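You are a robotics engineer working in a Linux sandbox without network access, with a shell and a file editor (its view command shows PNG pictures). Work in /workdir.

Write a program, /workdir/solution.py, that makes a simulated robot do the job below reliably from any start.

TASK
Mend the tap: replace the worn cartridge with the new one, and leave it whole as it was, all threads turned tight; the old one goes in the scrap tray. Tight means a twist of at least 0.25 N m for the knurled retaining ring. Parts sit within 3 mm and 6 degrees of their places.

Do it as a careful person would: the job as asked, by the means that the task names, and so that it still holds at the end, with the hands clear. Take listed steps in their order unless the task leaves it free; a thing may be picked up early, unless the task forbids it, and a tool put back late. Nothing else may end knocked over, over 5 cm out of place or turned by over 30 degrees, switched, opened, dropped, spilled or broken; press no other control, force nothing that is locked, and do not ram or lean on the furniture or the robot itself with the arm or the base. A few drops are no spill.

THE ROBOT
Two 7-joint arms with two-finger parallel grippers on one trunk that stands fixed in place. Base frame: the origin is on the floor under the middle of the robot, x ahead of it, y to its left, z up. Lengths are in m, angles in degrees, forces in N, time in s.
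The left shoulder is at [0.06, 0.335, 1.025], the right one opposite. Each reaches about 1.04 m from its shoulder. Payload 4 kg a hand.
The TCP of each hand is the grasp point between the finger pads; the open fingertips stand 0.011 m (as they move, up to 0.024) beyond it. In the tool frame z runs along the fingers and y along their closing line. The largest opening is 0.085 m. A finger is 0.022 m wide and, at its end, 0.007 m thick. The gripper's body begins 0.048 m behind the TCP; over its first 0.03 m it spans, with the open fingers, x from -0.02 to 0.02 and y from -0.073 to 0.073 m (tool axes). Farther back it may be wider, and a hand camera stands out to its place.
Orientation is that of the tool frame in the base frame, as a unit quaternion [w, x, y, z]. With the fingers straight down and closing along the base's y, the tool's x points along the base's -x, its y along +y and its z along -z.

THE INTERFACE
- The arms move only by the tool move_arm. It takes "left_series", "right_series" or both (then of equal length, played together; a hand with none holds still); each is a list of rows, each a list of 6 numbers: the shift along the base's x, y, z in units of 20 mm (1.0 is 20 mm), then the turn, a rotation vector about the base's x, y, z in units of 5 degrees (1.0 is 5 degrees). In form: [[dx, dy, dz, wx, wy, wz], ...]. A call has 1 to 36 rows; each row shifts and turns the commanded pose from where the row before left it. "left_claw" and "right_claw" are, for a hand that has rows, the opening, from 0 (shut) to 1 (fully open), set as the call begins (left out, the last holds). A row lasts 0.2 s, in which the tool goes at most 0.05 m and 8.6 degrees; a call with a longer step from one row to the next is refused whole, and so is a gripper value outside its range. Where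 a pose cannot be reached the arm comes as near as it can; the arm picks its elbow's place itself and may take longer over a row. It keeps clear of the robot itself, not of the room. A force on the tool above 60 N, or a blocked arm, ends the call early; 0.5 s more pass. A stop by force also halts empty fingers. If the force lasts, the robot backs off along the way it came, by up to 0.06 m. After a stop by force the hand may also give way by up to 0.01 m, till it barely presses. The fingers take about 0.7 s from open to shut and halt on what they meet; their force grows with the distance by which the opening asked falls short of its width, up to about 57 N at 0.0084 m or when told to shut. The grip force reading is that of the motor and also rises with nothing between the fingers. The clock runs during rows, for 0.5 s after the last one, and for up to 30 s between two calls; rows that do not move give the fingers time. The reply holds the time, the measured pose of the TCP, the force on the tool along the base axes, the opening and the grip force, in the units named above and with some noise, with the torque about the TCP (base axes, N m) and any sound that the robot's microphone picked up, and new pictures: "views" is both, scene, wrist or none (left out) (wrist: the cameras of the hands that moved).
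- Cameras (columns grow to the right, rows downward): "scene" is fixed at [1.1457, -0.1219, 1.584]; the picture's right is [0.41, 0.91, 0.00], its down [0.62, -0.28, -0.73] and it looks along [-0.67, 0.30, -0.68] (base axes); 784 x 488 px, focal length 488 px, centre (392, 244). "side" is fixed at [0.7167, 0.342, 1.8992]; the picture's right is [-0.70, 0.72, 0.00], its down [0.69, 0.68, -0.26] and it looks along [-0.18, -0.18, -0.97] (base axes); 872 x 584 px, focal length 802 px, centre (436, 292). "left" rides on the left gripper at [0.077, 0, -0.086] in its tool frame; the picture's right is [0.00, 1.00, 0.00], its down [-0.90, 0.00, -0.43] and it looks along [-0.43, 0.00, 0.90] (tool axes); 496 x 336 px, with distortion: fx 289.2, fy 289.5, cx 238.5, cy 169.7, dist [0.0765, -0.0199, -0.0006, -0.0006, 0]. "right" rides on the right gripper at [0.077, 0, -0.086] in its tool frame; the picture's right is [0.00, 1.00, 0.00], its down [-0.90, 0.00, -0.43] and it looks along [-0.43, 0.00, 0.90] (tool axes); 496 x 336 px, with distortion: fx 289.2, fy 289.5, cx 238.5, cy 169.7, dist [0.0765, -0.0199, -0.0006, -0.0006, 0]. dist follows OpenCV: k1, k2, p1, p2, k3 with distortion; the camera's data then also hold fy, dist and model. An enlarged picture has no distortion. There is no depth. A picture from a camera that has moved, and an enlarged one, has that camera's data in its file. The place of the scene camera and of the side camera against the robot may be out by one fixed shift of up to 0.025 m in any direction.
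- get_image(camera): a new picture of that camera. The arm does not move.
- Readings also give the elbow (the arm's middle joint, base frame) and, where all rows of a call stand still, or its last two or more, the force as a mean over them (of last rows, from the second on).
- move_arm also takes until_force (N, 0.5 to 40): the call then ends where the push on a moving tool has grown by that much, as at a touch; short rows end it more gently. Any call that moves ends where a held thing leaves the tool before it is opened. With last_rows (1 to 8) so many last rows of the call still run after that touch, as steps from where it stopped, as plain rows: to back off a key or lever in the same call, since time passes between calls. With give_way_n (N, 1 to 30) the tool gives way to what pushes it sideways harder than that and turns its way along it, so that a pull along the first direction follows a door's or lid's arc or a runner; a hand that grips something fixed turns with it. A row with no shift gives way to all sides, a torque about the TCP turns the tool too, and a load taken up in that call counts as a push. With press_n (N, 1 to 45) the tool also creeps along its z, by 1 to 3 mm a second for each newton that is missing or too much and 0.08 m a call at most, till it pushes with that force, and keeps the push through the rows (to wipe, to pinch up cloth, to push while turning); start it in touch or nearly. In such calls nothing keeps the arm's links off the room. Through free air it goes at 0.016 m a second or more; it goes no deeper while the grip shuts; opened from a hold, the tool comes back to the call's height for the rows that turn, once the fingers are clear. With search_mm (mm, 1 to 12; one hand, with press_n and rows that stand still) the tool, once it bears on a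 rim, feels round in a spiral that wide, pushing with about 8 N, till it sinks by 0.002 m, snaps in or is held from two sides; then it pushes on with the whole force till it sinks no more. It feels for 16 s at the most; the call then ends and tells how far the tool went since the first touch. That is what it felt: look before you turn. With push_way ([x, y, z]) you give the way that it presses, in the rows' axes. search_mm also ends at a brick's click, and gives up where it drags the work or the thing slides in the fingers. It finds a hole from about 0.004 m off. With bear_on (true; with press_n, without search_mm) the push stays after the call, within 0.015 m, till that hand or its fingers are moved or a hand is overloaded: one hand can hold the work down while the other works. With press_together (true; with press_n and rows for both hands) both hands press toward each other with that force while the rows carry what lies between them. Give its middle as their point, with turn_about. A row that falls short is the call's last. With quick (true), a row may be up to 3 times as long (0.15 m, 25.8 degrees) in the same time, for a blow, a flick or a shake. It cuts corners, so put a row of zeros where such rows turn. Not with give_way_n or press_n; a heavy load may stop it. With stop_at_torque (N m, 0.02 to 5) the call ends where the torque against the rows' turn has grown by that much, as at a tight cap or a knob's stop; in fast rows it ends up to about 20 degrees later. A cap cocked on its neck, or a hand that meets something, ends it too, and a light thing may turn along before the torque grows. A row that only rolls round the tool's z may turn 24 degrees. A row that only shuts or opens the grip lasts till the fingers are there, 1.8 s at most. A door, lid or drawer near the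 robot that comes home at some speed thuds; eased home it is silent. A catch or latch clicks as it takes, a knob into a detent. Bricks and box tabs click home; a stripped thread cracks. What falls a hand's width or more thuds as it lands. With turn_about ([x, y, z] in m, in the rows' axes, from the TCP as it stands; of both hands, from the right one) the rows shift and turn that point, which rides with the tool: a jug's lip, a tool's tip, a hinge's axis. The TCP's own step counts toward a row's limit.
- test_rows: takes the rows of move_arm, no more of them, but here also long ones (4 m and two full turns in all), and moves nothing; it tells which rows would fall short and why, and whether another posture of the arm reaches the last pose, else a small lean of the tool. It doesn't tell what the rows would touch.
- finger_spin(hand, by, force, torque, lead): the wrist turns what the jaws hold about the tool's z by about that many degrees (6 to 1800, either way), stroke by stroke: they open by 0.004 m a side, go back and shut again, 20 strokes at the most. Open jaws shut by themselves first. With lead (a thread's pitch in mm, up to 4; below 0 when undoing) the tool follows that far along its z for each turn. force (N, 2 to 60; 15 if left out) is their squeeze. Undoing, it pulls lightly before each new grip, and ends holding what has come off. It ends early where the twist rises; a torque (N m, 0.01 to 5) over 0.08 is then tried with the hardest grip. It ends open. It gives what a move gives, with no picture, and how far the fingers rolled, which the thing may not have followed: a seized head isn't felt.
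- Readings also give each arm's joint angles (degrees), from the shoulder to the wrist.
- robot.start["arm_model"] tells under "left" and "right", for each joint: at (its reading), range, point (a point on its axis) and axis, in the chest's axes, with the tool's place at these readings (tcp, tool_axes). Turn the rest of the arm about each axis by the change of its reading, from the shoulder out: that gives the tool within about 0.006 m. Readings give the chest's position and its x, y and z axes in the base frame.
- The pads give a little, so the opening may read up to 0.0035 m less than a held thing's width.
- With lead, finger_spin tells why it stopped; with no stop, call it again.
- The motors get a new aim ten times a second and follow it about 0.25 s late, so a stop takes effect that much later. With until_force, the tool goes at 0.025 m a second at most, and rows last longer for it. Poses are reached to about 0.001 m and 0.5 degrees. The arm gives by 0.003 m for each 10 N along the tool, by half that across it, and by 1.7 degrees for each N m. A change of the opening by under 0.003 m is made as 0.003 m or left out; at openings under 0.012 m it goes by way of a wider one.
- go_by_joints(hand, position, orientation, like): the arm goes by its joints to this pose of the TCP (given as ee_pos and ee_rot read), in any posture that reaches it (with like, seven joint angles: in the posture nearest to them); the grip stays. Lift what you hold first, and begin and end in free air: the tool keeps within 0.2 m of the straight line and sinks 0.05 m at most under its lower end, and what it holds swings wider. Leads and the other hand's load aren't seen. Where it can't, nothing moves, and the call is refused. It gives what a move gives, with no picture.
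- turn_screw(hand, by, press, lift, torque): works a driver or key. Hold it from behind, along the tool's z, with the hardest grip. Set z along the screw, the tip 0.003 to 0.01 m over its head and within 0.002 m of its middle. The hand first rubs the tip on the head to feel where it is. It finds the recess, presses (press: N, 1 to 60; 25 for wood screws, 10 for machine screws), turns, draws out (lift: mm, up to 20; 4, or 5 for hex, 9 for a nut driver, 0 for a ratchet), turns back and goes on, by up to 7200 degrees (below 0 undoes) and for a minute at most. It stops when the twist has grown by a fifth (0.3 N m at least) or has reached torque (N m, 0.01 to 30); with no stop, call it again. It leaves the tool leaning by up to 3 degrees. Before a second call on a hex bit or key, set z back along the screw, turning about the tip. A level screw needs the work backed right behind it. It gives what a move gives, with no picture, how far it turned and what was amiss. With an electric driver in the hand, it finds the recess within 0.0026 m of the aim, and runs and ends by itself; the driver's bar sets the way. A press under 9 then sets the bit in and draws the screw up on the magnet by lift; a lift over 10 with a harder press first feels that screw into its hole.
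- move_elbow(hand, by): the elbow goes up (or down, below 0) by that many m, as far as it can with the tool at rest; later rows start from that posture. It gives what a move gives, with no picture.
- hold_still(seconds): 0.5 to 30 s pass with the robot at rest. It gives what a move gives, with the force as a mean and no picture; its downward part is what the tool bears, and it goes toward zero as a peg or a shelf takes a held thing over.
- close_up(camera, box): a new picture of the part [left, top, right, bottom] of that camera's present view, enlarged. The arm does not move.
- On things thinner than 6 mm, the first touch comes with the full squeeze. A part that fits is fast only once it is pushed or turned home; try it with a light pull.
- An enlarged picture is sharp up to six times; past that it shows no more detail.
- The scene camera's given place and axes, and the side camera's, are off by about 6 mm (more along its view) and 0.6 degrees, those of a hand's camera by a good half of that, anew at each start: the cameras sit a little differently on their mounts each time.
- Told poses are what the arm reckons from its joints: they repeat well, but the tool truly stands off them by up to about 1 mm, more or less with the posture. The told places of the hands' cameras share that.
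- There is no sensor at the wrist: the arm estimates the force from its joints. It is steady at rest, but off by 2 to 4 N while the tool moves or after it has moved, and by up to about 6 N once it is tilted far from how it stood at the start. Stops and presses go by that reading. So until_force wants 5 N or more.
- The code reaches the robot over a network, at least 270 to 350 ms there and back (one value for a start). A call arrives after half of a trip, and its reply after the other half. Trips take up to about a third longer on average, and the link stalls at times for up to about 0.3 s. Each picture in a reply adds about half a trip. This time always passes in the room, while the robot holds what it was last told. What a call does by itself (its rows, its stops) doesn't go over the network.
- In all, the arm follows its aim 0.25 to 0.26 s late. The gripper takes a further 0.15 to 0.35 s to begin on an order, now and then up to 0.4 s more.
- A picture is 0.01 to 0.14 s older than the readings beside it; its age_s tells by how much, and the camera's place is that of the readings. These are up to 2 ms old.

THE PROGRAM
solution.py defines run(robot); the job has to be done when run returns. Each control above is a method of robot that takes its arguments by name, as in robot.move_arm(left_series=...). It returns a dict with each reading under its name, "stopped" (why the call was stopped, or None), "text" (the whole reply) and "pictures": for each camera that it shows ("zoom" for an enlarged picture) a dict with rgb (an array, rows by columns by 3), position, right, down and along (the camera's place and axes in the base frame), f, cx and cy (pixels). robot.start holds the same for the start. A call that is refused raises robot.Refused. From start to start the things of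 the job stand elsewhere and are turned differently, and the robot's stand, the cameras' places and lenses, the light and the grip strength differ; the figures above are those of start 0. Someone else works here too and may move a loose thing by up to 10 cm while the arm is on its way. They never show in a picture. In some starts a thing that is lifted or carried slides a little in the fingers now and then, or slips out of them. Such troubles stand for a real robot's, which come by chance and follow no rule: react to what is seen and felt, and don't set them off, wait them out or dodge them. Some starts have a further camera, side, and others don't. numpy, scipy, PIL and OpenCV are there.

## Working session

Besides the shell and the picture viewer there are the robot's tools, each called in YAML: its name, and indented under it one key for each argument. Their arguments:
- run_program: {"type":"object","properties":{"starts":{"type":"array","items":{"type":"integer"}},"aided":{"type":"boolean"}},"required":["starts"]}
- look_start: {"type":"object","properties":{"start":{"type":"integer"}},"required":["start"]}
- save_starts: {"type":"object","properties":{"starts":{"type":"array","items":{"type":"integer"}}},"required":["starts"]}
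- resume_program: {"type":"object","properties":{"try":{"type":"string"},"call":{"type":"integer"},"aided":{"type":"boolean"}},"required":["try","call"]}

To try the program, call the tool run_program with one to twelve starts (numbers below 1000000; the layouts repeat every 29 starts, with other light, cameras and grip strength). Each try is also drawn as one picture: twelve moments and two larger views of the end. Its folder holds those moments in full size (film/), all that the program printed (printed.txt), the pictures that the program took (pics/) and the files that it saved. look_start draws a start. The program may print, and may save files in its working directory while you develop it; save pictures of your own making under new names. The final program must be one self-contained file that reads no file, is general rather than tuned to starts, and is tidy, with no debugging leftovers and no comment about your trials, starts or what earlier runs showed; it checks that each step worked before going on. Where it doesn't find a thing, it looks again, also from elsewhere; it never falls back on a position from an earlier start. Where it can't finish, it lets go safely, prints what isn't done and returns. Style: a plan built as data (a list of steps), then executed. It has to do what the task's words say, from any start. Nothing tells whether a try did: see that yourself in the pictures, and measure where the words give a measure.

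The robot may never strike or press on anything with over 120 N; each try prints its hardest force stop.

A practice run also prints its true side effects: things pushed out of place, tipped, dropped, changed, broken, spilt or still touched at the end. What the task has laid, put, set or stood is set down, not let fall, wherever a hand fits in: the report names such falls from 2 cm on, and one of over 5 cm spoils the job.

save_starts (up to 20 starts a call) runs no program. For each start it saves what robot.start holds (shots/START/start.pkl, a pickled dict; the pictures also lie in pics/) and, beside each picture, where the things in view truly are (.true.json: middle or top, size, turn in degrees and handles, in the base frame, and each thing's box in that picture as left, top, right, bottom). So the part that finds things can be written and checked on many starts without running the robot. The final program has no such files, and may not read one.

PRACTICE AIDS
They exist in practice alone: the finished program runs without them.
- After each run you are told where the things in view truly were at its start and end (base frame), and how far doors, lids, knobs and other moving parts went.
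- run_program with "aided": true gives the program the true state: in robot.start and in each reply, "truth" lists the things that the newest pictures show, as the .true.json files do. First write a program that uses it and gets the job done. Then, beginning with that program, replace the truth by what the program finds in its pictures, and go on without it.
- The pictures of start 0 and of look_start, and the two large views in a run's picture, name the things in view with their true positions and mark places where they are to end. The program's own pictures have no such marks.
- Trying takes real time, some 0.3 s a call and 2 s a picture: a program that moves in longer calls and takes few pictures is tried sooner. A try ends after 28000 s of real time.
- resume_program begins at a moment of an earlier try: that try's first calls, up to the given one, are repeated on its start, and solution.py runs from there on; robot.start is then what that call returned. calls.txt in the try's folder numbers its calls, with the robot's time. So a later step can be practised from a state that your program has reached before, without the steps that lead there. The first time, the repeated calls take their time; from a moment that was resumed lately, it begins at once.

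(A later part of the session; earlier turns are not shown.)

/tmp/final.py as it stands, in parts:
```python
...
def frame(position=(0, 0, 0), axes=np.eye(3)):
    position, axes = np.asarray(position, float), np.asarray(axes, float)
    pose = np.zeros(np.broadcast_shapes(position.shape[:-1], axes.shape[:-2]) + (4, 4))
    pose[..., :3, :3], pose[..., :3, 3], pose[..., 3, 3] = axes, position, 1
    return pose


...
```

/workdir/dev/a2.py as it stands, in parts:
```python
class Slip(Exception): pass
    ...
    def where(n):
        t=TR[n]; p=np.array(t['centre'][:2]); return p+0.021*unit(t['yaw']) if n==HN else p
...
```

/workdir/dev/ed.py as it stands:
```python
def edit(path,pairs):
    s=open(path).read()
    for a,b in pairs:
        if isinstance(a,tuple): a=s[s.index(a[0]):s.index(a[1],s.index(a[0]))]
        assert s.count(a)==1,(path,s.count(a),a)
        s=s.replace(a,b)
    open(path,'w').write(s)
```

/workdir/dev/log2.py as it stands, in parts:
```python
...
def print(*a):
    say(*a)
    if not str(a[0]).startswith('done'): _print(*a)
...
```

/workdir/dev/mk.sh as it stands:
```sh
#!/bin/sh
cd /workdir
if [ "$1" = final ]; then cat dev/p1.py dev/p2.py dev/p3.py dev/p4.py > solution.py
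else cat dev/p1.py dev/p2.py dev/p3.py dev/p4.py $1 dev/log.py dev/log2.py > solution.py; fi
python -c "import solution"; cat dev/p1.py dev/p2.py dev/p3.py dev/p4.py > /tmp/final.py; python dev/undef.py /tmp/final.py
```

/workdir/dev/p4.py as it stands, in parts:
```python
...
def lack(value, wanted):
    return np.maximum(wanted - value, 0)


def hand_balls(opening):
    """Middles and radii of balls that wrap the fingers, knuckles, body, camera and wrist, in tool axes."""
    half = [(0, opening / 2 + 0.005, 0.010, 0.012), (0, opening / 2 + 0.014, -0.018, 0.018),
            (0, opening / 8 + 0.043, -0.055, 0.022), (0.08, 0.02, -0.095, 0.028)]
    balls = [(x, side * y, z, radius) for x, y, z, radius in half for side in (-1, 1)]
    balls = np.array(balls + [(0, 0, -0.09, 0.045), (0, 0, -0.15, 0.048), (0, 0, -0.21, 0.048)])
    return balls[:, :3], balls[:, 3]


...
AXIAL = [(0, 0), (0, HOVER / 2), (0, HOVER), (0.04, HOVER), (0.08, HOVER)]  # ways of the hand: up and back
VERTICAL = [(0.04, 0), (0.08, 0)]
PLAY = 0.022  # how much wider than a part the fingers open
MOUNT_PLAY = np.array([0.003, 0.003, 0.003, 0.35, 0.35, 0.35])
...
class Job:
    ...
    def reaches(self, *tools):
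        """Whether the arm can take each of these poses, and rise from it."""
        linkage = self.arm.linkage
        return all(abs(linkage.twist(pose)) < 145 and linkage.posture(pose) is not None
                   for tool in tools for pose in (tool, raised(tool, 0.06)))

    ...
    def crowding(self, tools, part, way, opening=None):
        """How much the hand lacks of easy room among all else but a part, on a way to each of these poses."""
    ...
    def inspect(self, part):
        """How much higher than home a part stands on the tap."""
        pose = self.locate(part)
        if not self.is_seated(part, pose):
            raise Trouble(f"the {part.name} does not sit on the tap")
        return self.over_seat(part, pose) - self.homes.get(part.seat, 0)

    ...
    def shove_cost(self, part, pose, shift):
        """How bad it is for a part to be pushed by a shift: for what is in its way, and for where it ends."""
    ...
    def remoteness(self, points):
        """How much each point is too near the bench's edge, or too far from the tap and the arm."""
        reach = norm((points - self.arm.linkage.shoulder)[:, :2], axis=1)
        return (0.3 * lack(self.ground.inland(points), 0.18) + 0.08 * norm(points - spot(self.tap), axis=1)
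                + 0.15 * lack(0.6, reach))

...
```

```bash
cd /workdir; sed -n 481,760p dev/p4.py
```

```text
    def tool_for(self, pose):
        """The tool's pose that brings the held part to a pose."""
        return pose @ inverse(self.in_hand)

    def grasps(self, part, pose):
        """Yaws and leans at which the fingers can take a part, each with a cost."""
        yaws = dict.fromkeys(self.outward(pose) + np.arange(-120, 121, 20), 0)
        if is_standing(pose):
            if part is HANDLE:  # on the flats of its hub, best with the lever under the camera
                yaws = {yaw_of(pose) + side * angle: cost for side in (-1, 1)
                        for angle, cost in ((168.75, 0), (146.25, 0.004), (11.25, 0.008), (33.75, 0.012))}
            return [(yaw, lean, cost + 0.0012 * abs(lean)) for yaw, cost in yaws.items() for lean in range(-36, 55, 6)]
        if tilt_of(pose) < 135:
            yaws = bearing(pose[:3, 2]) + [0, 180]
        elif part is HANDLE:
            yaws = yaw_of(pose) + [-90, 90]
        if part is WORN:  # it may lie in the tray as it lies now
            return [(yaw, lean, 0.0012 * abs(lean)) for yaw in yaws for lean in range(-36, 55, 6)]
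        return [(yaw, lean, 0.0001 * abs(lean) + turning_cost(leant(yaw, lean).T @ pose[:3, :3]))
                for yaw in yaws for lean in range(-38, 57, 4)]

    def choose_grasp(self, part, pose):
        """The yaw and the lean of a grasp that is clear of other things and brings the part on its way, or None."""
        options = np.array(self.grasps(part, pose))
        tools = np.array([grasp_pose(part, pose, yaw, lean) for yaw, lean, _ in options])
        costs = options[:, 2] + 0.00005 * np.abs(wrap(options[:, 0] - self.outward(pose)))
        costs += 0.05 * np.abs(tools[:, :3, 1] @ pose[:3, 2])
        costs += sum(0.05 * (np.abs(tools - tool).max((1, 2)) < 0.3) for tool in self.blocked)
        if not self.is_on_tap(pose):
            costs += self.crowding(tools, part, AXIAL)
        goal = raised(self.tray, TRAY_FLOOR) if part is WORN else self.on_tap(part.seat)
        order = np.argsort(costs)[:(costs < 0.45).sum()]
        for direct, index in itertools.product((part is WORN or is_standing(pose), False), order):
            yaw, lean, _ = options[index]
            goal_yaw = yaw + yaw_of(goal) - yaw_of(pose) if part is HANDLE else self.outward(goal)
            at_goal = [grasp_pose(part, goal, goal_yaw, lean)] if direct else []
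            if (self.reaches(tools[index], backed_off(tools[index], HOVER), *at_goal)
                    and not (direct and costs[index] > costs[order[0]] + 0.06)):
                return yaw, lean
        return None

    def shove_cost(self, part, pose, shift):
        """How bad it is for a part to be pushed by a shift: for what is in its way, and for where it ends."""
        path = part.middle(pose) + np.outer(np.linspace(0.25, 1, 4), shift)
        gaps, aside = (np.min([distance_to_rod(path * scale, start * scale, end * scale) - radius
                               for start, end, radius in self.rods(part)], 0) for scale in (1, np.array([1, 1, 0.01])))
        on_plate = (self.clutter(path) == PLATE_TOP) & (part.lowest(pose) > self.bench + PLATE_TOP / 2)
        return (10 * lack(gaps, 0.022).mean() + 3 * (lack(self.ground.room(path), 0.03) * ~on_plate).mean()
                + 3 * lack(aside[-1], 0.08) + 3 * self.remoteness(path)[-1]
                + 0.3 * (self.choose_grasp(part, frame(shift) @ pose) is None))

    def shoves(self, part, pose):
        """The ways to push a part with shut fingers: a cost, and where the tool begins and ends."""
        twist, side, lean = grid(range(-120, 121, 40), range(0, 360, 45), (10, 30, 50)).T
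        axes, middle = attitude(self.outward(pose) + twist, lean[:, None] * heading(side)), part.middle(pose)
        for ahead in heading(np.arange(0, 360, 20)):
            behind = ((carried(pose, part.shape.points) - middle) @ ahead).min() - 0.02
            tips = np.r_[middle[:2], part.lowest(pose) + 0.014] + behind * ahead
            starts = frame(tips - fingertips(0) * axes[:, :, 2], axes)
            costs = self.crowding(starts, None, AXIAL, 0) + 0.0003 * lean
            costs += sum(0.1 * (np.abs(starts - tool).max((1, 2)) < 0.5) for tool in self.blocked)
            for length in 0.04, 0.06, 0.08, 0.1:
                ends = frame(length * ahead) @ starts
                costs += self.crowding(ends, part, AXIAL[:1], 0) / 2
                index = next((index for index in np.argsort(costs)[:min((costs < 0.4).sum(), 30)]
                              if self.reaches(starts[index], ends[index])), None)
                if index is not None:
                    yield costs[index] + self.shove_cost(part, pose, (length - 0.01) * ahead), starts[index], ends[index]

    def shove(self, part):
        """Push a part that the fingers cannot get round toward open bench."""
        arm, pose = self.arm, self.poses[part]
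        _, start, end = min(self.shoves(part, pose), key=lambda shove: shove[0], default=[None] * 3)
        if start is None or self.is_on_tap(pose):
            self.blocked.clear()
            raise Trouble(f"the fingers cannot get at the {part.name}")
        self.blocked.append(start)
        self.travel(self.overhead(backed_off(start, HOVER)), 0)
        arm.move(backed_off(start, HOVER))
        if arm.feel_to(start, 0.004) and arm.feel_to(start):
            arm.shift(0.003)
        if arm.pose[2, 3] > start[2, 3] + 0.014:
            raise Trouble(f"the fingers met something on their way behind the {part.name}")
        self.fallen.add(part)
        start = arm.aim
        arm.feel_to(raised(end, start[2, 3] - end[2, 3]), 0.004)
        arm.move(start, pace=0.005)
        arm.move(backed_off(start, HOVER), pace=0.012)
        self.blocked.clear()

    def find_grasp(self, part):
        """Look at a part and choose how to take it; if there is no way, or two have failed, push it clear first."""
        for _ in range(4):
            last = self.poses[part]
            self.locate(part, self.choose_grasp(part, last)[0] if self.is_seated(part, last) else None)
            choice = self.choose_grasp(part, self.poses[part])
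            if choice is not None and (len(self.blocked) < 2 or self.is_on_tap(self.poses[part])):
                return choice
            self.shove(part)
        raise Trouble(f"the {part.name} cannot be pushed clear")

    def approach(self, part):
        """Bring the open fingers round a part, looking at it again on the way."""
        arm, (yaw, lean), seen = self.arm, self.find_grasp(part), self.poses[part]
        hover = backed_off(grasp_pose(part, seen, yaw, lean), HOVER)
        self.travel(self.overhead(hover), part.width + PLAY)
        arm.move(hover)
        self.blocked.append(grasp_pose(part, seen, yaw, lean))
        if not self.find(arm.look(), part, seen, 0.42):
            raise Trouble(f"the {part.name} is no longer where it was seen")
        pose = self.poses[part]
        if part is HANDLE or not is_standing(pose):
            yaw += turn_between(seen[:3, :3], pose[:3, :3])[2]
        else:
            self.poses[part] = pose = pose @ upright(0 * UP, yaw - yaw_of(pose))
        grasp = grasp_pose(part, pose, yaw, lean)
        arm.move(backed_off(grasp, 0.04))
        if arm.feel_to(grasp, 0.004) and arm.feel_to(grasp) and norm(spot(arm.pose) - spot(grasp)) > 0.005:
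            raise Trouble(f"the fingers met something on their way to the {part.name}")

    def shut_on(self, part):
        """Grip a part; the pads bring it to their middle and square it."""
        self.arm.grip(0)
        if abs(self.arm.opening - part.width) > 0.003:
            raise Trouble(f"the fingers have missed the {part.name}")
        self.blocked.clear()
        pad = frame((fingertips(part.width) - 0.007) * UP)
        in_pads = inverse(self.arm.pose @ pad) @ self.poses[part]
        axis = in_pads[:3, 2]
        self.in_hand = pad @ frame(axes=turn(np.degrees(np.cross(axis, axis * [1, 0, 1])))) @ in_pads
        self.in_hand[1, 3] = 0

    def pick_up(self, part):
        self.approach(part)
        if part is RING and self.is_seated(part, self.poses[part]):
            self.unscrew()
        else:
            self.shut_on(part)
        self.held = part
        if not self.is_on_tap(self.poses[part]):
            self.arm.move(backed_off(self.arm.aim, HOVER), pace=0.012, slack=0.02)
        elif self.arm.shift(0.036, rows=18):
            raise Trouble(f"the {part.name} does not come off")

    def take(self, part, goal):
        """Have a part in the fingers so that it can go to a goal. One that lies is first stood up on the bench."""
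        for _ in range(6):
            self.pick_up(part)
            tool = self.tool_for(goal)
            if is_standing(self.poses[part]) and tilt_of(tool) > 140 and self.reaches(tool):
                return
            self.put_on_bench()
        raise Trouble(f"the {part.name} cannot be stood up")

    def unscrew(self):
        """Undo the ring stroke by stroke, pulling lightly after each, till it comes away."""
        arm, stroke = self.arm, 200
        for _ in range(12):
            pose = self.poses[RING] = upright(spot(self.poses[RING]), self.outward(self.tap) - stroke / 2)
            arm.move(grasp_pose(RING, pose, yaw_of(pose), 0), RING.width + 0.016)
            self.shut_on(RING)
            start = arm.pose[2, 3]
            arm.shift(0.001)
            arm.shift(PITCH * stroke / 360, stroke, rows=12)
            arm.shift(0.002)
            if arm.pose[2, 3] - start > 0.0026:
                return
            arm.grip(RING.width + 0.016)
            pose[2, 3] += min(PITCH * stroke / 360, 0.0045 - self.over_seat(RING, pose))
        raise Trouble("the ring does not come off")

    def let_go(self, pose):
        """Open the fingers on a part that rests at a pose, and draw them away."""
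        part, self.held = self.held, None
        self.poses[part] = pose
        self.arm.grip(part.width + PLAY)
        self.arm.move(backed_off(self.arm.aim, 0.04), pace=0.012)
        self.rise()

    def set_down(self, pose, over=0.02):
        """Lower the held part till it rests at a pose, and let go of it."""
        arm, tool = self.arm, self.tool_for(pose)
        arm.move(raised(tool, 0.06))
        met = arm.feel_to(raised(tool, over), 0.005)
        for _ in range(2):
            if not met or arm.pose[2, 3] > tool[2, 3] + 0.003:
                met = arm.feel_to(raised(tool, -0.01))
        if not met or arm.pose[2, 3] > tool[2, 3] + over:
            self.ground.avoid(self.held.middle(pose))
            raise Trouble(f"the {self.held.name} does not come to rest at the right height")
        self.let_go(self.held.settled(pose))

    def places(self, points):
        """Poses in which the held part can be set down at these points, and the wrist's twist for each."""
        index, twists = grid(range(len(points)), np.arange(-120, 121, 30)).T.astype(int)
        resting = self.held.resting(leant(0, setting_lean(self.in_hand)[0]) @ self.in_hand[:3, :3])
        return upright(points[index], self.arm.linkage.azimuth(points[index]) + 180 + twists) @ resting, twists

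    def remoteness(self, points):
        """How much each point is too near the bench's edge, or too far from the tap and the arm."""
        reach = norm((points - self.arm.linkage.shoulder)[:, :2], axis=1)
        return (0.3 * lack(self.ground.inland(points), 0.18) + 0.08 * norm(points - spot(self.tap), axis=1)
                + 0.15 * lack(0.6, reach))

    def choose_place(self):
        """A pose on bare bench for the held part, with room for the hand."""
        part, shoulder, left = self.held, self.arm.linkage.shoulder, setting_lean(self.in_hand)[1]
        points = self.ground.points[::8, ::8].reshape(-1, 3)
        reach = norm((points - shoulder)[:, :2], axis=1)
        points = points[(self.ground.room(points) > 0.032) & (reach > 0.36) & (reach < 0.72)]
        if not len(points):
            raise Trouble("there is no room on the bench")
        poses, twists = self.places(points)
        tools, points = self.tool_for(poses), part.middle(poses)
        room = self.ground.room(carried(poses, part.shape.points[::6])).min(1)
        others = [self.tray] + [pose for other, pose in self.poses.items() if other is not part]
        alone = np.min([norm((points - spot(pose))[:, :2], axis=1) for pose in others], 0)
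        costs = (self.crowding(tools, part, AXIAL + VERTICAL) + lack(room, 0.045) + 5 * lack(room, 0.012) + 0.00005 * np.abs(twists)
                 + 0.3 * lack(alone, 0.13) + 3 * lack(alone, 0.075) + self.remoteness(points))
        for index in np.argsort(costs)[:400]:
            if self.reaches(tools[index]) and (part is WORN or not left or self.can_turn_up(part, poses[index], left)):
                return poses[index]
        raise Trouble("there is no room within reach")

    def can_turn_up(self, part, pose, left):
        """Whether a part that lies at a pose, so many quarter turns from upright, can be turned further."""
        pose = part.settled(pose)
        choice = self.choose_grasp(part, pose)
        return choice is not None and setting_lean(leant(*choice).T @ pose[:3, :3])[1] < left

    def put_on_bench(self):
        for _ in range(3):
            pose = self.choose_place()
            self.carry(self.tool_for(pose))
            room = self.ground.room(self.held.middle(pose))
            self.ground.add(self.arm.look(), self.rods())
            if self.ground.room(self.held.middle(pose)) > min(room - 0.008, 0.045):
                break
        self.set_down(pose)

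    def put_down_here(self):
        """Lower the held part onto whatever is under it, and let go of it."""
        self.arm.feel_to(raised(self.arm.aim, self.bench - self.arm.aim[2, 3]), 0.005)
        self.fallen.add(self.held)
        self.let_go(self.arm.pose @ self.in_hand)

    def recover(self, trouble, put_down):
        """Get into a state from which a step can begin again: with the hand empty and high."""
        arm, part = self.arm, self.held
        if arm is None:
            return
        arm.aim = arm.pose
        if part is not None and (isinstance(trouble, Slip) or arm.opening < part.width - 0.008):
            self.held, self.poses[part] = None, arm.pose @ self.in_hand
            self.fallen.add(part)
        if self.held is not None:
            put_down(self)
            return
        arm.play([STILL] * 4, max(arm.opening + 0.012, 0.07))
        if arm.pose[2, 3] < self.bench + 0.06:
            arm.move(backed_off(arm.aim, HOVER), pace=0.012)
        self.rise()


# ---------------------------------------------------------------- the steps

def find_tap(job):
    """Pick out the tap from afar, then make sure of it from above with the nearer hand."""
    def nearer(pose):
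        return min(job.arms, key=lambda arm: norm(spot(pose) - arm.linkage.shoulder))

    def hover_over(pose):
        if job.arm not in (None, nearer(pose)):
            job.arm.rest()
        job.arm = nearer(pose)
        job.arm.swing_to(job.facing(spot(pose), job.outward(pose), 0.31))

    for arm in job.arms:
        arm.rest()
```

```bash
cd /workdir; sed -n 761,1002p dev/p4.py
```

```text
    views = [View(job.robot.get_image(camera="scene")["pictures"]["scene"])] + [arm.look() for arm in job.arms]
    views += [View(picture) for name, picture in job.robot.start["pictures"].items() if name == "side"]
    guesses = ranked([match_tap(view, np.array([0.55, 0, job.bench]), 0.5) for view in views])
    guesses += [upright([0.52, y, job.bench]) for y in (0.12, -0.12, 0.4, -0.4)]
    for index, guess in enumerate(guesses):
        reach = norm((spot(guess) - nearer(guess).linkage.shoulder)[:2])
        if not 0.35 < reach < 0.75 or any(apart(guess, other) < 0.05 for other in guesses[:index]):
            continue
        hover_over(guess)
        view = job.arm.look()
        pose, share = refine([view], TAP, match_tap(view, spot(guess), 0.25)[1], np.array([0.01, 0.01, 0.01, 0, 0, 3]),
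                             (0.008, 0.005, 0.003, 0.002))
        if share > 0.6:
            if nearer(pose) is not job.arm:
                hover_over(pose)
            job.tap, job.bench = pose, pose[2, 3]
            return
    raise Trouble("the tap is not to be seen")


def measure_tap(job):
    """Look at the tap from all round: that gives its axis, the bench's height and how the camera truly sits."""
    top, middle = point_of(job.tap, 0.1), job.outward(job.tap)
    views = [job.look_at(top, middle + twist, height, lean) for twist, height, lean in
             ((-120, 0.28, 12), (-85, 0.22, -14), (0, 0.25, 0), (85, 0.22, 14), (120, 0.28, -12))]
    play = np.array([0.005, 0.005, 0.005, 0, 0, 2])
    pose, _ = refine(views, TAP, job.tap, play, (0.009, 0.006, 0.004, 0.002), MOUNT_PLAY)
    pose, share = refine(views, WHOLE_TAP, pose, play + [0, 0, 0, 0.1, 0.1, 0], (0.002, 0.001, 0.001), MOUNT_PLAY)
    if share < 0.7:
        job.arm.mount[:] = 0
        job.track_tap(views[-1])
        raise Trouble("the views of the tap do not agree")
    job.tap, job.bench = pose, pose[2, 3]
    job.poses = {part: job.on_tap(part.seat) for part in (HANDLE, RING, WORN)}
    job.ground, job.old_views = Ground(pose, views), views


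def find_loose_things(job):
    """Find the new cartridge and the scrap tray, and map the bare bench."""
    views = []
    for view in job.looks_round(spot(job.tap)):
        views.append(view)
        if job.tray is None:
            job.tray = next(iter(tray_patches(view, spot(job.tap), 0.48)), None)
        if NEW not in job.poses:
            any(job.find(view, NEW, guess) for guess in blue_patches(view, spot(job.tap), 0.48))
    if job.tray is None or NEW not in job.poses:
        raise Trouble("the new cartridge and the scrap tray are not both to be seen")
    job.old_views, job.old_rods = job.old_views + views, job.rods()
    for view in job.old_views:
        job.ground.add(view, job.old_rods)


def put_aside(job, part):
    for _ in range(4):
        job.pick_up(part)
        job.put_on_bench()
        pose = job.locate(part, yaw_and_lean(job.arm.pose)[0])
        if is_standing(pose) and not job.is_on_tap(pose):
            return
    raise Trouble(f"the {part.name} does not stand on the bench")


def scrap(job, part):
    job.find_tray()
    if not job.is_seated(part, job.poses[part]):
        pose = job.locate(part)
        if job.is_in_tray(part, pose) and (job.blocked or job.choose_grasp(part, pose) is None):
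            job.blocked.clear()
            return
    job.pick_up(part)
    poses, twists = job.places(point_of(job.tray, TRAY_FLOOR)[None])
    costs = job.crowding(job.tool_for(poses), part, AXIAL + VERTICAL) + 0.0002 * np.abs(twists)
    pose = next((pose for pose in poses[np.argsort(costs)] if job.reaches(job.tool_for(pose))), None)
    if pose is None:
        raise Trouble("the scrap tray is out of reach")
    job.carry(job.tool_for(pose))
    if job.tray_cover(job.arm.look()) > 0.35:
        raise Trouble("the scrap tray is no longer where it was seen")
    job.set_down(pose)
    if job.tray_cover(job.find_tray()) <= 0.08:
        raise Trouble(f"the {part.name} is not in the tray")


def line_up(job, part, yaw):
    """Hang the held part straight over its seat, by how it is seen to lie in the fingers."""
    arm = job.arm
    job.carry(job.tool_for(job.on_tap(part.free, yaw)))
    for _ in range(3):
        arm.move(job.tool_for(job.on_tap(part.free, yaw)))
        view, expected = arm.look(), arm.pose @ job.in_hand
        if not job.track_tap(view):
            raise Trouble("the tap is not to be seen")
        score, pose = held_pose(view, job.enlarge(view, part, expected), part, expected)
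        if score > 0.5:
            job.in_hand = inverse(arm.pose) @ pose
        if score <= 0.5 or tilt_of(pose) < 3:
            arm.move(job.tool_for(job.on_tap(part.free, yaw)))
            return
    raise Trouble(f"the {part.name} does not hang straight")


def set_on(job, part):
    """Carry a part to the tap, and lower it into place by touch."""
    arm, yaw = job.arm, None if part is HANDLE else job.outward(job.tap)
    job.take(part, job.on_tap(part.seat, yaw))
    line_up(job, part, yaw)
    seated = job.tool_for(job.on_tap(part.seat, yaw))

    def is_high():
        return arm.pose[2, 3] > seated[2, 3] + part.proud

    for _ in range(2):
        if is_high():
            arm.feel_to(raised(seated, -0.004))
    if is_high():
        arm.play([STILL] * 2, press_n=10, search_mm=5, push_way=[0, 0, -1])
    if is_high():
        raise Trouble(f"the {part.name} does not go down into its place")
    job.let_go(job.on_tap(part.seat, yaw))
    if job.inspect(part) > part.proud:
        raise Trouble(f"the {part.name} stands too high")
    if part is HANDLE and abs(wrap(yaw_of(job.poses[part]) - yaw_of(job.tap))) > 3.5:
        raise Trouble("the lever does not point along the spout")


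def straddle_ring(job, height, twist):
    """Bring the open fingers round the ring, at a height over its seat and a twist of the wrist."""
    tool = grasp_pose(RING, job.on_tap(RING.seat + height), job.outward(job.tap) + twist, 0)
    if job.arm.pose[2, 3] > tool[2, 3] + 0.05:
        job.travel(job.overhead(tool), RING.width + 0.016)
        job.arm.move(raised(tool, 0.05))
        if job.arm.feel_to(tool, 0.005) and job.arm.feel_to(tool):
            raise Trouble("the fingers met something on their way to the ring")
    job.arm.move(tool, RING.width + 0.016)


def screw_down(job):
    """Start the ring on its thread under a light push, and spin it down to its seat."""
    arm, height = job.arm, job.inspect(RING)
    for _ in range(4):
        straddle_ring(job, height, 90)
        if height > HOME:
            job.shut_on(RING)
            arm.shift(yaw=-160, rows=14, press_n=8)
            arm.grip(RING.width + 0.016)
            straddle_ring(job, height - 0.0005, 70)
        for _ in range(3):
            if arm.spin(by=1200, force=30, lead=1000 * PITCH, torque=0.3):
                break
        height = job.inspect(RING)
        if height < HOME:
            return
    raise Trouble("the ring does not run down its thread")


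def tighten(job):
    """Turn the ring on degree by degree, to twice the twist asked for, or as far as the fingers hold it."""
    arm, twists = job.arm, [0.0] * 6
    straddle_ring(job, 0, 70)
    idle = arm.torque
    job.shut_on(RING)
    for wanted in np.linspace(2.2, 1.2, 50) * TIGHT:
        arm.shift(yaw=-1)
        twists = twists[1:] + [arm.torque - idle]
        if np.mean(twists) > wanted:
            break
    else:
        raise Trouble("the ring does not come tight")
    arm.grip(RING.width + 0.016)
    if job.inspect(RING) > HOME:
        raise Trouble("the ring is tight, but not down on its seat")
    print(f"the ring holds a twist of {np.mean(twists):.2f} N m")


def press_home(job):
    """Press on the handle's top with shut fingers till it snaps onto the stem."""
    arm = job.arm
    job.inspect(HANDLE)
    top = frame(point_of(job.tap, HANDLE.seat + 0.034 + fingertips(0)), attitude(job.outward(job.tap)))
    job.travel(job.overhead(top), 0)
    arm.move(raised(top, 0.012))
    arm.feel_to(raised(top, -0.004))
    heard = len(arm.sounds)
    for _ in range(24):
        if arm.shift(-0.0015) or "snap" in arm.sounds[heard:] or arm.reading("ft_force")[2] > 51:
            break
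    arm.move(raised(top, 0.012), pace=0.002)
    if job.inspect(HANDLE) > HOME or arm.sounds[-1:] != ["snap"]:
        raise Trouble("the handle has not snapped home")


def stand_clear(job):
    job.travel(job.facing(spot(job.tap), job.outward(job.tap), 0.33), FULL_OPENING)
    job.arm.rest()


PLAN = [
    ("find the tap", find_tap),
    ("measure the tap", measure_tap),
    ("find the new cartridge and the scrap tray", find_loose_things),
    ("pull the handle off", put_aside, HANDLE),
    ("unscrew the ring", put_aside, RING),
    ("put the worn cartridge in the scrap tray", scrap, WORN),
    ("put the new cartridge in", set_on, NEW),
    ("set the ring on", set_on, RING),
    ("screw the ring down", screw_down),
    ("tighten the ring", tighten),
    ("set the handle on", set_on, HANDLE),
    ("press the handle home", press_home),
    ("take the hands clear", stand_clear),
]
TRIES = 12


def attempt(job, action, *details):
    """Do an action; give the trouble that it met, or None."""
    try:
        action(job, *details)
    except (Trouble, job.robot.Refused) as trouble:
        return trouble
    return None


def run(robot):
    job = Job(robot)
    for index, (name, action, *details) in enumerate(PLAN):
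        for _ in range(TRIES):
            trouble = attempt(job, action, *details)
            if trouble is None:
                print(f"done: {name}")
                break
            for put_down in [Job.put_on_bench] * 3 + [Job.put_down_here]:
                print(f"{name}: {trouble}")
                trouble = attempt(job, Job.recover, trouble, put_down)
                if trouble is None:
                    break
        else:
            if job.ground is not None:
                attempt(job, stand_clear)
            print("not done: " + "; ".join(step[0] for step in PLAN[index:]))
            return
```

```bash
cd /workdir; cat dev/log.py dev/log2.py dev/x3.py dev/ev.sh dev/tr.sh dev/rs.py
```

```text
# ---- practice logging (not part of the final program)
import pickle as _pk, time as _tm
_LOG=[]; _TRUE={}; _TAG=['']
class _Spy:
    def __init__(s,robot):
        s._r=robot; s.Refused=robot.Refused; s.start=dict(robot.start); s.n=0; s.last={}
        if 'arm_model' not in s.start:
            s.start['arm_model']=_pk.load(open('/workdir/shots/0/start.pkl','rb'))['arm_model']
        s._keep('start',{},robot.start)
    def _keep(s,name,k,r):
        T={t['name']:t for t in r.get('truth',[])}; _TRUE.update(T)
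        if 'clock' in r and 'left_ee_pos' in r: s.last={a:b for a,b in r.items() if a not in('pictures','truth','arm_model')}
        for c,p in r.get('pictures',{}).items():
            q=dict(p); q['rgb']=cv2.imencode('.png',p['rgb'])[1]
            _LOG.append(dict(n=s.n,tag=_TAG[0],cam=k.get('camera',c),zoom=c=='zoom',pic=q,truth=T,reply=s.last))
    def __getattr__(s,name):
        f=getattr(s._r,name)
        def g(**k):
            s.n+=1
            try: r=f(**k)
            except s.Refused as e:
                _CALLS.append('%d %s REFUSED %s'%(s.n,name,e)); raise
            s._keep(name,k,r)
            h=k.get('hand') or ('left' if 'left_series' in k else 'right' if 'right_series' in k else None)
            if h and h+'_ee_pos' in r:
                P=frame(r[h+'_ee_pos'],Rotation.from_quat(np.roll(r[h+'_ee_rot'],-1)).as_matrix()); y,l=yaw_and_lean(P)
                ex=[l_[:110] for l_ in r['text'].split('\n') if not l_.startswith(('clock','left_','right_','chest','left joints allow','right joints allow')) and 'changed by as much' not in l_]
                o={a:(np.round(np.sum(b,0)*[20,20,20,5,5,5],1).tolist() if 'series' in a else round(b,3) if isinstance(b,float) else b) for a,b in k.items() if a not in('hand','position','orientation','like')}
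                _CALLS.append('%d t%.0f %s %s -> %s y%.1f l%.1f F%s Tz%.2f w%.4f g%.0f j3 %.0f %s'%(s.n,r['clock'],name[:9],' '.join('%s=%s'%(a.split('_')[-1],b) for a,b in o.items()),r[h+'_ee_pos'],wrap(y),norm(l),r[h+'_ft_force'],r[h+'_wrist_torque'][2],r[h+'_width'],r[h+'_grip_force'],r[h+'_joint angles'][2],ex or ''))
            else: _CALLS.append('%d %s %s [pic %d]'%(s.n,name,k.get('camera',''),len(_LOG)-1))
            return r
        return g
_CALLS=[]
def say(*a):
    t=' '.join(str(x) for x in a); _CALLS.append('# '+t)
_run=run
def run(robot):
    try: _run(_Spy(robot))
    finally:
        _pk.dump(_LOG,open('log.pkl','wb')); open('trace.txt','w').write('\n'.join(_CALLS)+'\n')
_NM={'handle':'mixer handle','ring':'knurled retaining ring','worn cartridge':'worn cartridge','new cartridge':'new cartridge'}
_CEN={'handle':(0.021,0,0.017),'ring':(0,0,0.0098),'worn cartridge':(0,0,0.035),'new cartridge':(0,0,0.035)}
def _cmp(part,pose):
    if pose is None: return 'None'
    t=_TRUE.get(_NM[part.name]); s='%s tilt %.1f'%(np.round(spot(pose),4).tolist(),tilt_of(pose))
    if t: s+=' err %s true tilt %d'%(np.round((carried(pose,[_CEN[part.name]])[0]-t['centre'])*1000,1).tolist(),t['tilt'])+(' yaw err %.1f'%wrap(yaw_of(pose)-t['yaw']-180) if part is HANDLE else '')
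    return s
_print=print
def print(*a):
    say(*a)
    if not str(a[0]).startswith('done'): _print(*a)
def _wrap(o,n,f):
    g=getattr(o,n) if o else globals()[n]
    def w(*a,**k):
        r=g(*a,**k); f(r,*a,**k); return r
    setattr(o,n,w) if o else globals().__setitem__(n,w)
def _uv(j,p): return np.round(carried(inverse(j.tap),[p])[0],3).tolist()
def _state(job):
    return _pk.loads(_pk.dumps(dict(mount=job.arm.mount,tap=job.tap,tray=job.tray,poses={p.name:x for p,x in job.poses.items()},arm=job.arm.name,step=_TAG[0],sounds=job.arm.sounds,homes=job.homes,fallen=[p.name for p in job.fallen],blocked=job.blocked,old_rods=job.old_rods,pic=len(_LOG),call=job.robot.n,ground=dict(vars(job.ground),points=None,to_thing=None,to_brink=None,votes=job.ground.votes.astype('f2')))))
_M=[]; _C=[]; _SE=[]
_wrap(None,'merit',lambda r,*a:_M.append(round(float(r[0]),2)))
def _ms():
    o=str(_M[-1:]); _M.clear(); return o
_wrap(Job,'find',lambda r,j,v,part,*a:say('pin ' if a[1:] else 'find',part.name,_ms(),_cmp(part,j.poses[part] if r else None),('over seat %.1f'%(1000*j.over_seat(part,j.poses[part])) if r and j.is_on_tap(j.poses[part]) else '')))
_wrap(None,'merit',lambda r,*a:_C.append((round(float(r[0]),2),int(tilt_of(r[1])),np.round(spot(r[1]),3).tolist())))
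def _mo(name):
    g=getattr(Job,name)
    def w(j,part,*a):
        _C.clear(); t=_tm.time(); st=_state(j); r=g(j,part,*a); out=[]
        for c in sorted(_C,key=lambda c:-c[0]):
            if not any(abs(c[1]-o[1])<30 and norm(np.subtract(c[2],o[2]))<0.01 for o in out): out.append(c)
        say(name,part.name,'at',_uv(j,a[0])[:2] if a else '','%.2f'%r[0],'%.0fs'%(_tm.time()-t),_cmp(part,r[1]),[o[:2] for o in out[:3]])
        _SE.append(dict(st,kind=name,part=part.name,place=a[0] if a else None,changes=a[1].astype('f2') if a else None,result=r,truth=dict(_TRUE))); _pk.dump(_SE,open('searches.pkl','wb'))
        return r
    setattr(Job,name,w)
_mo('make_out'); _mo('make_out_on_tap')
_wrap(Ground,'changes',lambda r,g,*a:cv2.imwrite('my_changes_%d.png'%len(_LOG),np.dstack([r*255,r*255,np.maximum(r*255,(g.to_thing==0)*70)]).astype(np.uint8)))
_wrap(None,'held_pose',lambda r,v,c,part,e:say('held',part.name,'q %.2f'%r[0],_cmp(part,r[1]),'vs expected',np.round((spot(r[1])-spot(e))@v.tool[:3,:3]*1000,1).tolist()))
_wrap(Job,'track_tap',lambda r,j,*a:say('tap',r,np.round(spot(j.on_tap(0.11)),4).tolist(),round(yaw_of(j.tap),1)))
_wrap(Job,'choose_grasp',lambda r,j,part,pose:pose is j.poses[part] and not j.is_on_tap(pose) and (say('choice',part.name,_uv(j,part.middle(pose)),'twist %.0f lean %d'%(wrap(r[0]-j.outward(pose)),r[1]),'crowd %.3f'%j.crowding(grasp_pose(part,pose,*r)[None],part,AXIAL)[0]) if r else say('choice',part.name,_uv(j,part.middle(pose)),'NONE')))
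_wrap(Job,'shove',lambda r,j,part:say('SHOVED',part.name))
_NP=[0]
def _pl(r,j):
    m=j.held.middle(r)
    say('place',j.held.name,_uv(j,m),'tilt %.0f inland %.3f reach %.2f room %.3f crowd %.3f'%(tilt_of(r),j.ground.inland(m),norm((m-j.arm.linkage.shoulder)[:2]),j.ground.room(m),j.crowding(j.tool_for(r)[None],j.held,AXIAL+VERTICAL)[0]))
_wrap(Job,'choose_place',_pl)
_at=attempt; _OLD=[0]
def attempt(job,action,*d):
    _TAG[0]=action.__name__+(' '+d[0].name if d and isinstance(d[0],Part) else '')
    if job.ground is not None:
        _ST[job.robot.n]=_state(job); _pk.dump(_ST,open('states.pkl','wb'))
        if _OLD[0]!=len(job.old_views):
            _OLD[0]=len(job.old_views); _pk.dump([(v.picture,v.tool) for v in job.old_views],open('old.pkl','wb'))
    say('STEP',_TAG[0],'after call',job.robot.n); r=_at(job,action,*d)
    if action.__name__=='measure_tap':
        t=_TRUE.get('knurled retaining ring'); say('mount',np.round(job.arm.mount*[1e3,1e3,1e3,1,1,1],2).tolist(),'tap',np.round(spot(job.on_tap(0.112)),4).tolist(),'tilt %.2f'%tilt_of(job.tap),t and t['centre'])
    return r
_ST={}
def _rt(r,j,a,b,lean):
    _NP[0]+=1; say('route',_NP[0],np.round(r,3).tolist(),'lean %.0f'%lean)
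    b=j.ground.to_thing>0
    im=np.dstack([b*120+(j.ground.to_brink>0)*100,np.clip(j.ground.to_thing*2500,0,255),b*120]).astype(np.uint8); px=lambda p:tuple(int(x) for x in ((p-j.ground.points[0,0])/j.ground.STEP)[1::-1])
    cv2.circle(im,px(r[2]),12,(0,0,255)); cv2.polylines(im,[np.array([px(p) for p in r])],False,(0,0,255))
    for p in r: cv2.putText(im,'%d'%round(p[2]*1000),px(p),0,0.35,(255,255,255))
    cv2.imwrite('my_ground_%d.png'%_NP[0],im)
_wrap(Job,'route',_rt)
_wrap(Job,'tray_cover',lambda r,j,v:say('tray cover %.3f'%r,np.round(spot(j.tray),3).tolist()))


# ---- practice only: let parts fall in mid-carry to exercise the recovery
import random as _rnd
_RG=_rnd.Random(); _DONE=set(); _ARMED=[None]
_carry0=Job.carry; _move0=Arm.move; _init0=Job.__init__
def _init1(j,robot):
    _init0(j,robot); _RG.seed(str(robot.start['left_ee_pos'])+str(robot.start['right_ee_pos'])+str(robot.start['left_ft_force'])+'SALT'); _DONE.clear()
Job.__init__=_init1
def _carry(j,tool):
    key=_TAG[0]
    if key not in _DONE and key!='recover':
        _DONE.add(key)
        if _RG.random()<0.75: _ARMED[0]=[_RG.choice([0,1,1,2,2]),_RG.random(),j.held.width]
    try: _carry0(j,tool)
    finally: _ARMED[0]=None
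def _move(arm,goal,*a,**k):
    if _ARMED[0]:
        n,f,w=_ARMED[0]; _ARMED[0][0]-=1
        if n==0:
            _ARMED[0]=None; way=spot(goal)-spot(arm.aim)
            arm.go(frame(spot(arm.aim)+f*way,arm.aim[:3,:3]),0.02)
            step=way/max(norm(way),1e-6)*min(0.015,(1-f)*norm(way)/3)/0.02
            arm.play([np.r_[step,0,0,0]]*3+[STILL],w+0.014)
            say('DROP at',np.round(spot(arm.pose),3).tolist())
            raise Slip('dropped on purpose')
    return _move0(arm,goal,*a,**k)
Job.carry=_carry; Arm.move=_move
TRIES=7
#!/bin/sh
# events of a trace: drops, searches, choices, troubles
grep -E "^#|left the tool|REFUSED" /workdir/runs/$1/trace.txt | grep -vE "^# (done|tap True|grasp|route|mount|tray cover|STEP recover|held|STEP (find|measure|screw|tighten|press|stand))" | sed -E 's/^[0-9]+ t[0-9]+ move_arm.*-> (\[[^]]*\]).*left the tool.*/# SLIP \1/; s/\[[0-9.]+, -?[0-9.]+, [0-9.]+\] tilt/tilt/; s/^# //; s/ cartridge//g' | cut -c1-${2:-170}
#!/bin/sh
# show only notes and stops of a trace
grep -E "^#|heard|stopped|REFUSED|finger_sp" /workdir/runs/$1/trace.txt | grep -vE "^# (done|tap True|grasp)" | cut -c1-${2:-200}


# ---- resume harness (practice only)
import pickle as _p2
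_RUN,_CALL=open('/workdir/dev/resume.txt').read().split()[:2]
_S=_p2.load(open(f'/workdir/runs/{_RUN}/states.pkl','rb'))[int(_CALL)]
_PARTS={p.name:p for p in (HANDLE,RING,WORN,NEW)}
_init=Job.__init__
def _resumed(j,robot):
    _init(j,robot); robot.n=int(_CALL)
    j.arm=[a for a in j.arms if a.name==_S['arm']][0]; j.arm.mount[:]=_S['mount']; j.arm.sounds=list(_S['sounds'])
    j.homes=dict(_S.get('homes',{}))
    j.tap,j.tray=_S['tap'],_S['tray']; j.poses={_PARTS[n]:x for n,x in _S['poses'].items()}
    g=j.ground=Ground.__new__(Ground); vars(g).update(_S['ground']); j.bench=g.centre[2]
    side=span(g.HALF,g.STEP); g.points=(g.centre+grid(side,side,[0])).reshape(len(side),len(side),3)
    g.votes=g.votes.astype('f8'); g.vote(0); j.fallen={_PARTS[n] for n in _S.get('fallen',[])}
    j.blocked=list(_S['blocked']); j.old_rods=_S['old_rods']
    j.old_views=[View(p,j.arm.mount,t,0.085) for p,t in _p2.load(open(f'/workdir/runs/{_RUN}/old.pkl','rb'))]
Job.__init__=_resumed
_names=[s[1].__name__+(' '+s[2].name if len(s)>2 else '') for s in PLAN]
PLAN[:]=PLAN[_names.index(_S['step']):]
```

```bash
cd /workdir/dev; cat ed.py; cat pl.py; python - <<'E'
from ed import edit
import inspect
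print(inspect.signature(edit))
E
```

```text
def edit(path,pairs):
    s=open(path).read()
    for a,b in pairs:
        if isinstance(a,tuple): a=s[s.index(a[0]):s.index(a[1],s.index(a[0]))]
        assert s.count(a)==1,(path,s.count(a),a)
        s=s.replace(a,b)
    open(path,'w').write(s)
"""offline: recovery planning from random fallen poses"""
import sys; sys.path[:0]=['/workdir/dev']
from off import *
import collections
rg=np.random.default_rng(int(sys.argv[1])); N=int(sys.argv[2]); stats=collections.Counter()
J=[]
for run in ('032_start35','032_start38','032_start39','032_start40','032_start42','032_start45','031_start44'):
    st=pickle.load(open(f'/workdir/runs/{run}/states.pkl','rb')); L=rawlog(run)[:1]
    for step,part in (('put_aside handle',HANDLE),('put_aside ring',RING),('scrap worn cartridge',WORN),('set_on new cartridge',NEW)):
        s=next((s for k,s in sorted(st.items()) if s['step']==step),None)
        if s: J.append((run,s,L,part))
def hold(j,part,pose,tool):
    j.held=part; j.in_hand=inverse(tool)@pose; j.arm.reply=dict(j.arm.reply); n=j.arm.name
    j.arm.reply[n+'_ee_pos']=spot(tool); j.arm.reply[n+'_ee_rot']=np.roll(Rotation.from_matrix(tool[:3,:3]).as_quat(),1)
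for i in range(N):
    run,s,L,part=J[rg.integers(len(J))]; j=job_of(s,L); j.fallen=set()
    tilt=rg.choice({HANDLE:[0,90,90,180,180],RING:[0,0,180,180,90]}.get(part,[0,90,90,90]))
    axes=turn(rg.uniform(0,360)*UP)@turn([tilt,0,0])@turn((rg.choice([-11.5,191.5]) if tilt==90 else 0)*UP)
    while True:
        uv=rg.normal([0.05,0,0],[0.07,0.04,0]); p=carried(j.tap,[uv])[0]; pose=frame(p)@part.resting(axes)
        P=carried(pose,part.shape.points); loc=carried(inverse(j.tap),P); onp=inside(loc,PLATE)
        if onp.any():
            if not inside(uv,PLATE): continue
            pose=raised(pose,PLATE_TOP); P=P+PLATE_TOP*UP
        elif j.ground.inland(P).min()<0.005 or (j.ground.room(P)[~j.ground.under_tap[j.ground.cells(P)]]<=0).any(): continue
        if min((distance_to_rod(P,a,b)-r).min() for a,b,r in j.rods(part))>0.001: break
    out=[]; t=time.time()
    for k in range(7):
        j.poses[part]=pose; j.held=None; c=j.choose_grasp(part,pose)
        if c is None:
            push=min(j.shoves(part,pose),key=lambda s:s[0],default=None); push=push and push[1:]
            if push is None: out.append('STUCK'); break
            d=spot(push[1])-spot(push[0]); pose=frame(d*(1-0.01/norm(d)))@pose; m=carried(inverse(j.tap),[part.middle(pose)])[0]; pose=raised(pose,j.bench+PLATE_TOP*inside(m,PLATE)-part.lowest(pose)); out.append('shove(l%.0f %.2f)>%s'%(180-tilt_of(push[0]),j.crowding(push[1][None],part,AXIAL[:1],0)[0],np.round(m[:2]*100).astype(int))); continue
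        tool=grasp_pose(part,pose,*c); out.append('g%d(%.2f)'%(c[1],j.crowding(tool[None],part,AXIAL)[0]))
        if is_standing(pose) or part is WORN or len(sys.argv)>3: break
        hold(j,part,pose,tool)
        try: pl=j.choose_place()
        except Trouble as e: out.append('NOPLACE'); break
        out.append('p%.0f(%.2f)'%(tilt_of(pl),j.crowding(j.tool_for(pl)[None],part,AXIAL+VERTICAL)[0])); pose=part.settled(pl)
    else: out.append('LONG')
    print(run[-2:],part.name[:4],tilt,np.round(uv[:2],2),' '.join(out),'%.0fs'%(time.time()-t),flush=True)
(path, pairs)
```

```bash
cd /workdir/dev; python - <<'E'
from ed import edit
edit('p4.py',[
("""            costs = self.crowding(starts, None, AXIAL, 0) + 0.0003 * lean
            costs += sum(0.1 * (np.abs(starts - tool).max((1, 2)) < 0.5) for tool in self.blocked)
            for length in 0.04, 0.06, 0.08, 0.1:
                ends = frame(length * ahead) @ starts
                costs += self.crowding(ends, part, AXIAL[:1], 0) / 2
                index = next((index for index in np.argsort(costs)[:min((costs < 0.4).sum(), 30)]
                              if self.reaches(starts[index], ends[index])), None)
                if index is not None:
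                    yield costs[index] + self.shove_cost(part, pose, (length - 0.01) * ahead), starts[index], ends[index]
""","""            failed = sum(0.1 * (np.abs(starts - tool).max((1, 2)) < 0.5) for tool in self.blocked)
            crowded = self.crowding(starts, None, AXIAL, 0)
            for length in 0.04, 0.06, 0.08, 0.1:
                ends = frame(length * ahead) @ starts
                crowded = np.maximum(crowded, self.crowding(ends, part, AXIAL[:1], 0))
                costs = np.where(crowded < CROWDED, 2 * crowded + failed + 0.0003 * lean, np.inf)
                for index in cheapest(costs)[:30]:
                    if self.reaches(starts[index], ends[index]):
                        cost = costs[index] + self.shove_cost(part, pose, (length - 0.01) * ahead)
                        yield cost, starts[index], ends[index]
                        break
"""),
("""            costs += self.crowding(tools, part, AXIAL)
        goal =""","""            crowded = self.crowding(tools, part, AXIAL)
            costs += np.where(crowded < CROWDED, crowded, np.inf)
        goal ="""),
("order = np.argsort(costs)[:(costs < 0.45).sum()]","order = cheapest(costs)"),
("PLAY = 0.022 ","CROWDED = 0.27  # from this crowding on, the hand would touch something\nPLAY = 0.022 "),
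("""def hand_balls(opening):""",'''def cheapest(costs):
    """The indices of the finite costs, from the lowest up."""
    return np.argsort(costs)[:np.isfinite(costs).sum()]


def hand_balls(opening):'''),
("""        costs = (self.crowding(tools, part, AXIAL + VERTICAL) + lack(room, 0.045) + 5 * lack(room, 0.012) + 0.00005 * np.abs(twists)
                 + 0.3 * lack(alone, 0.13) + 3 * lack(alone, 0.075) + self.remoteness(points))""",
"""        costs = (self.crowding(tools, part, AXIAL + VERTICAL) + lack(room, 0.045) + 5 * lack(room, 0.012)
                 + 0.3 * lack(alone, 0.13) + 3 * lack(alone, 0.075) + self.remoteness(points) + 0.00005 * abs(twists))"""),
])
E
cd ..; sh dev/mk.sh; (timeout 500 python dev/pl.py 5 50 x > /tmp/pl5.txt 2>&1 &) ; timeout 500 python dev/pl.py 6 50 x > /tmp/pl6.txt 2>&1; sleep 5; grep -hE "shove|STUCK|LONG|Error" /tmp/pl5.txt /tmp/pl6.txt | cut -c1-170; wc -l /tmp/pl[56].txt
```

```text
unused local corners in rectangle
unused local pose in errors
unused local middle in fit_freely
unused local half in fit_freely
unused local pad in held_pose
unused local slides in held_pose
unused local yaw in go
unused local swept in crowding
unused local things in close_looks
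unused local eye in close_looks
unused local scale in genexpr
unused local top in measure_tap
unused local middle in measure_tap
unused globals ['run']
unused methods []
long lines []
SyntaxError: source code string cannot contain null bytes
39 new  90 [ 0.07 -0.03] shove(l50 0.04)>[ 6 -6] g-22(0.02) 4s
38 ring 180 [ 0.06 -0.04] shove(l10 0.06)>[10 -1] g50(0.10) 7s
45 hand 90 [0.12 0.03] shove(l30 0.00)>[20  8] g42(0.04) 4s
45 worn 90 [ 0.08 -0.02] shove(l50 0.02)>[ 8 -5] shove(l10 0.01)>[ 5 -4] shove(l10 0.04)>[ 8 -2] shove(l50 0.02)>[ 8 -5] shove(l10 0.01)>[ 5 -4] shove(l10 0.04)>[ 8 -2] s
42 worn 90 [0.06 0.03] shove(l50 0.02)>[-3  4] g-6(0.01) 1s
40 ring 180 [ 0.07 -0.02] shove(l50 0.02)>[ 7 -5] g-10(0.01) 5s
45 worn 90 [ 0.07 -0.04] shove(l10 0.02)>[10 -4] shove(l50 0.06)>[11 -6] g12(0.02) 16s
38 ring 0 [ 0.17 -0.04] shove(l50 0.07)>[15 -7] g6(0.06) 11s
40 worn 90 [ 0.17 -0.03] shove(l30 0.06)>[17  2] g54(0.06) 1s
40 hand 90 [ 0.07 -0.01] shove(l30 0.01)>[ 7 -4] shove(l10 0.03)>[16 -2] g-26(0.05) 7s
40 worn 90 [0.07 0.02] shove(l50 0.06)>[ 5 -5] g-6(0.02) 3s
   7 /tmp/pl5.txt
  50 /tmp/pl6.txt
  57 total
```

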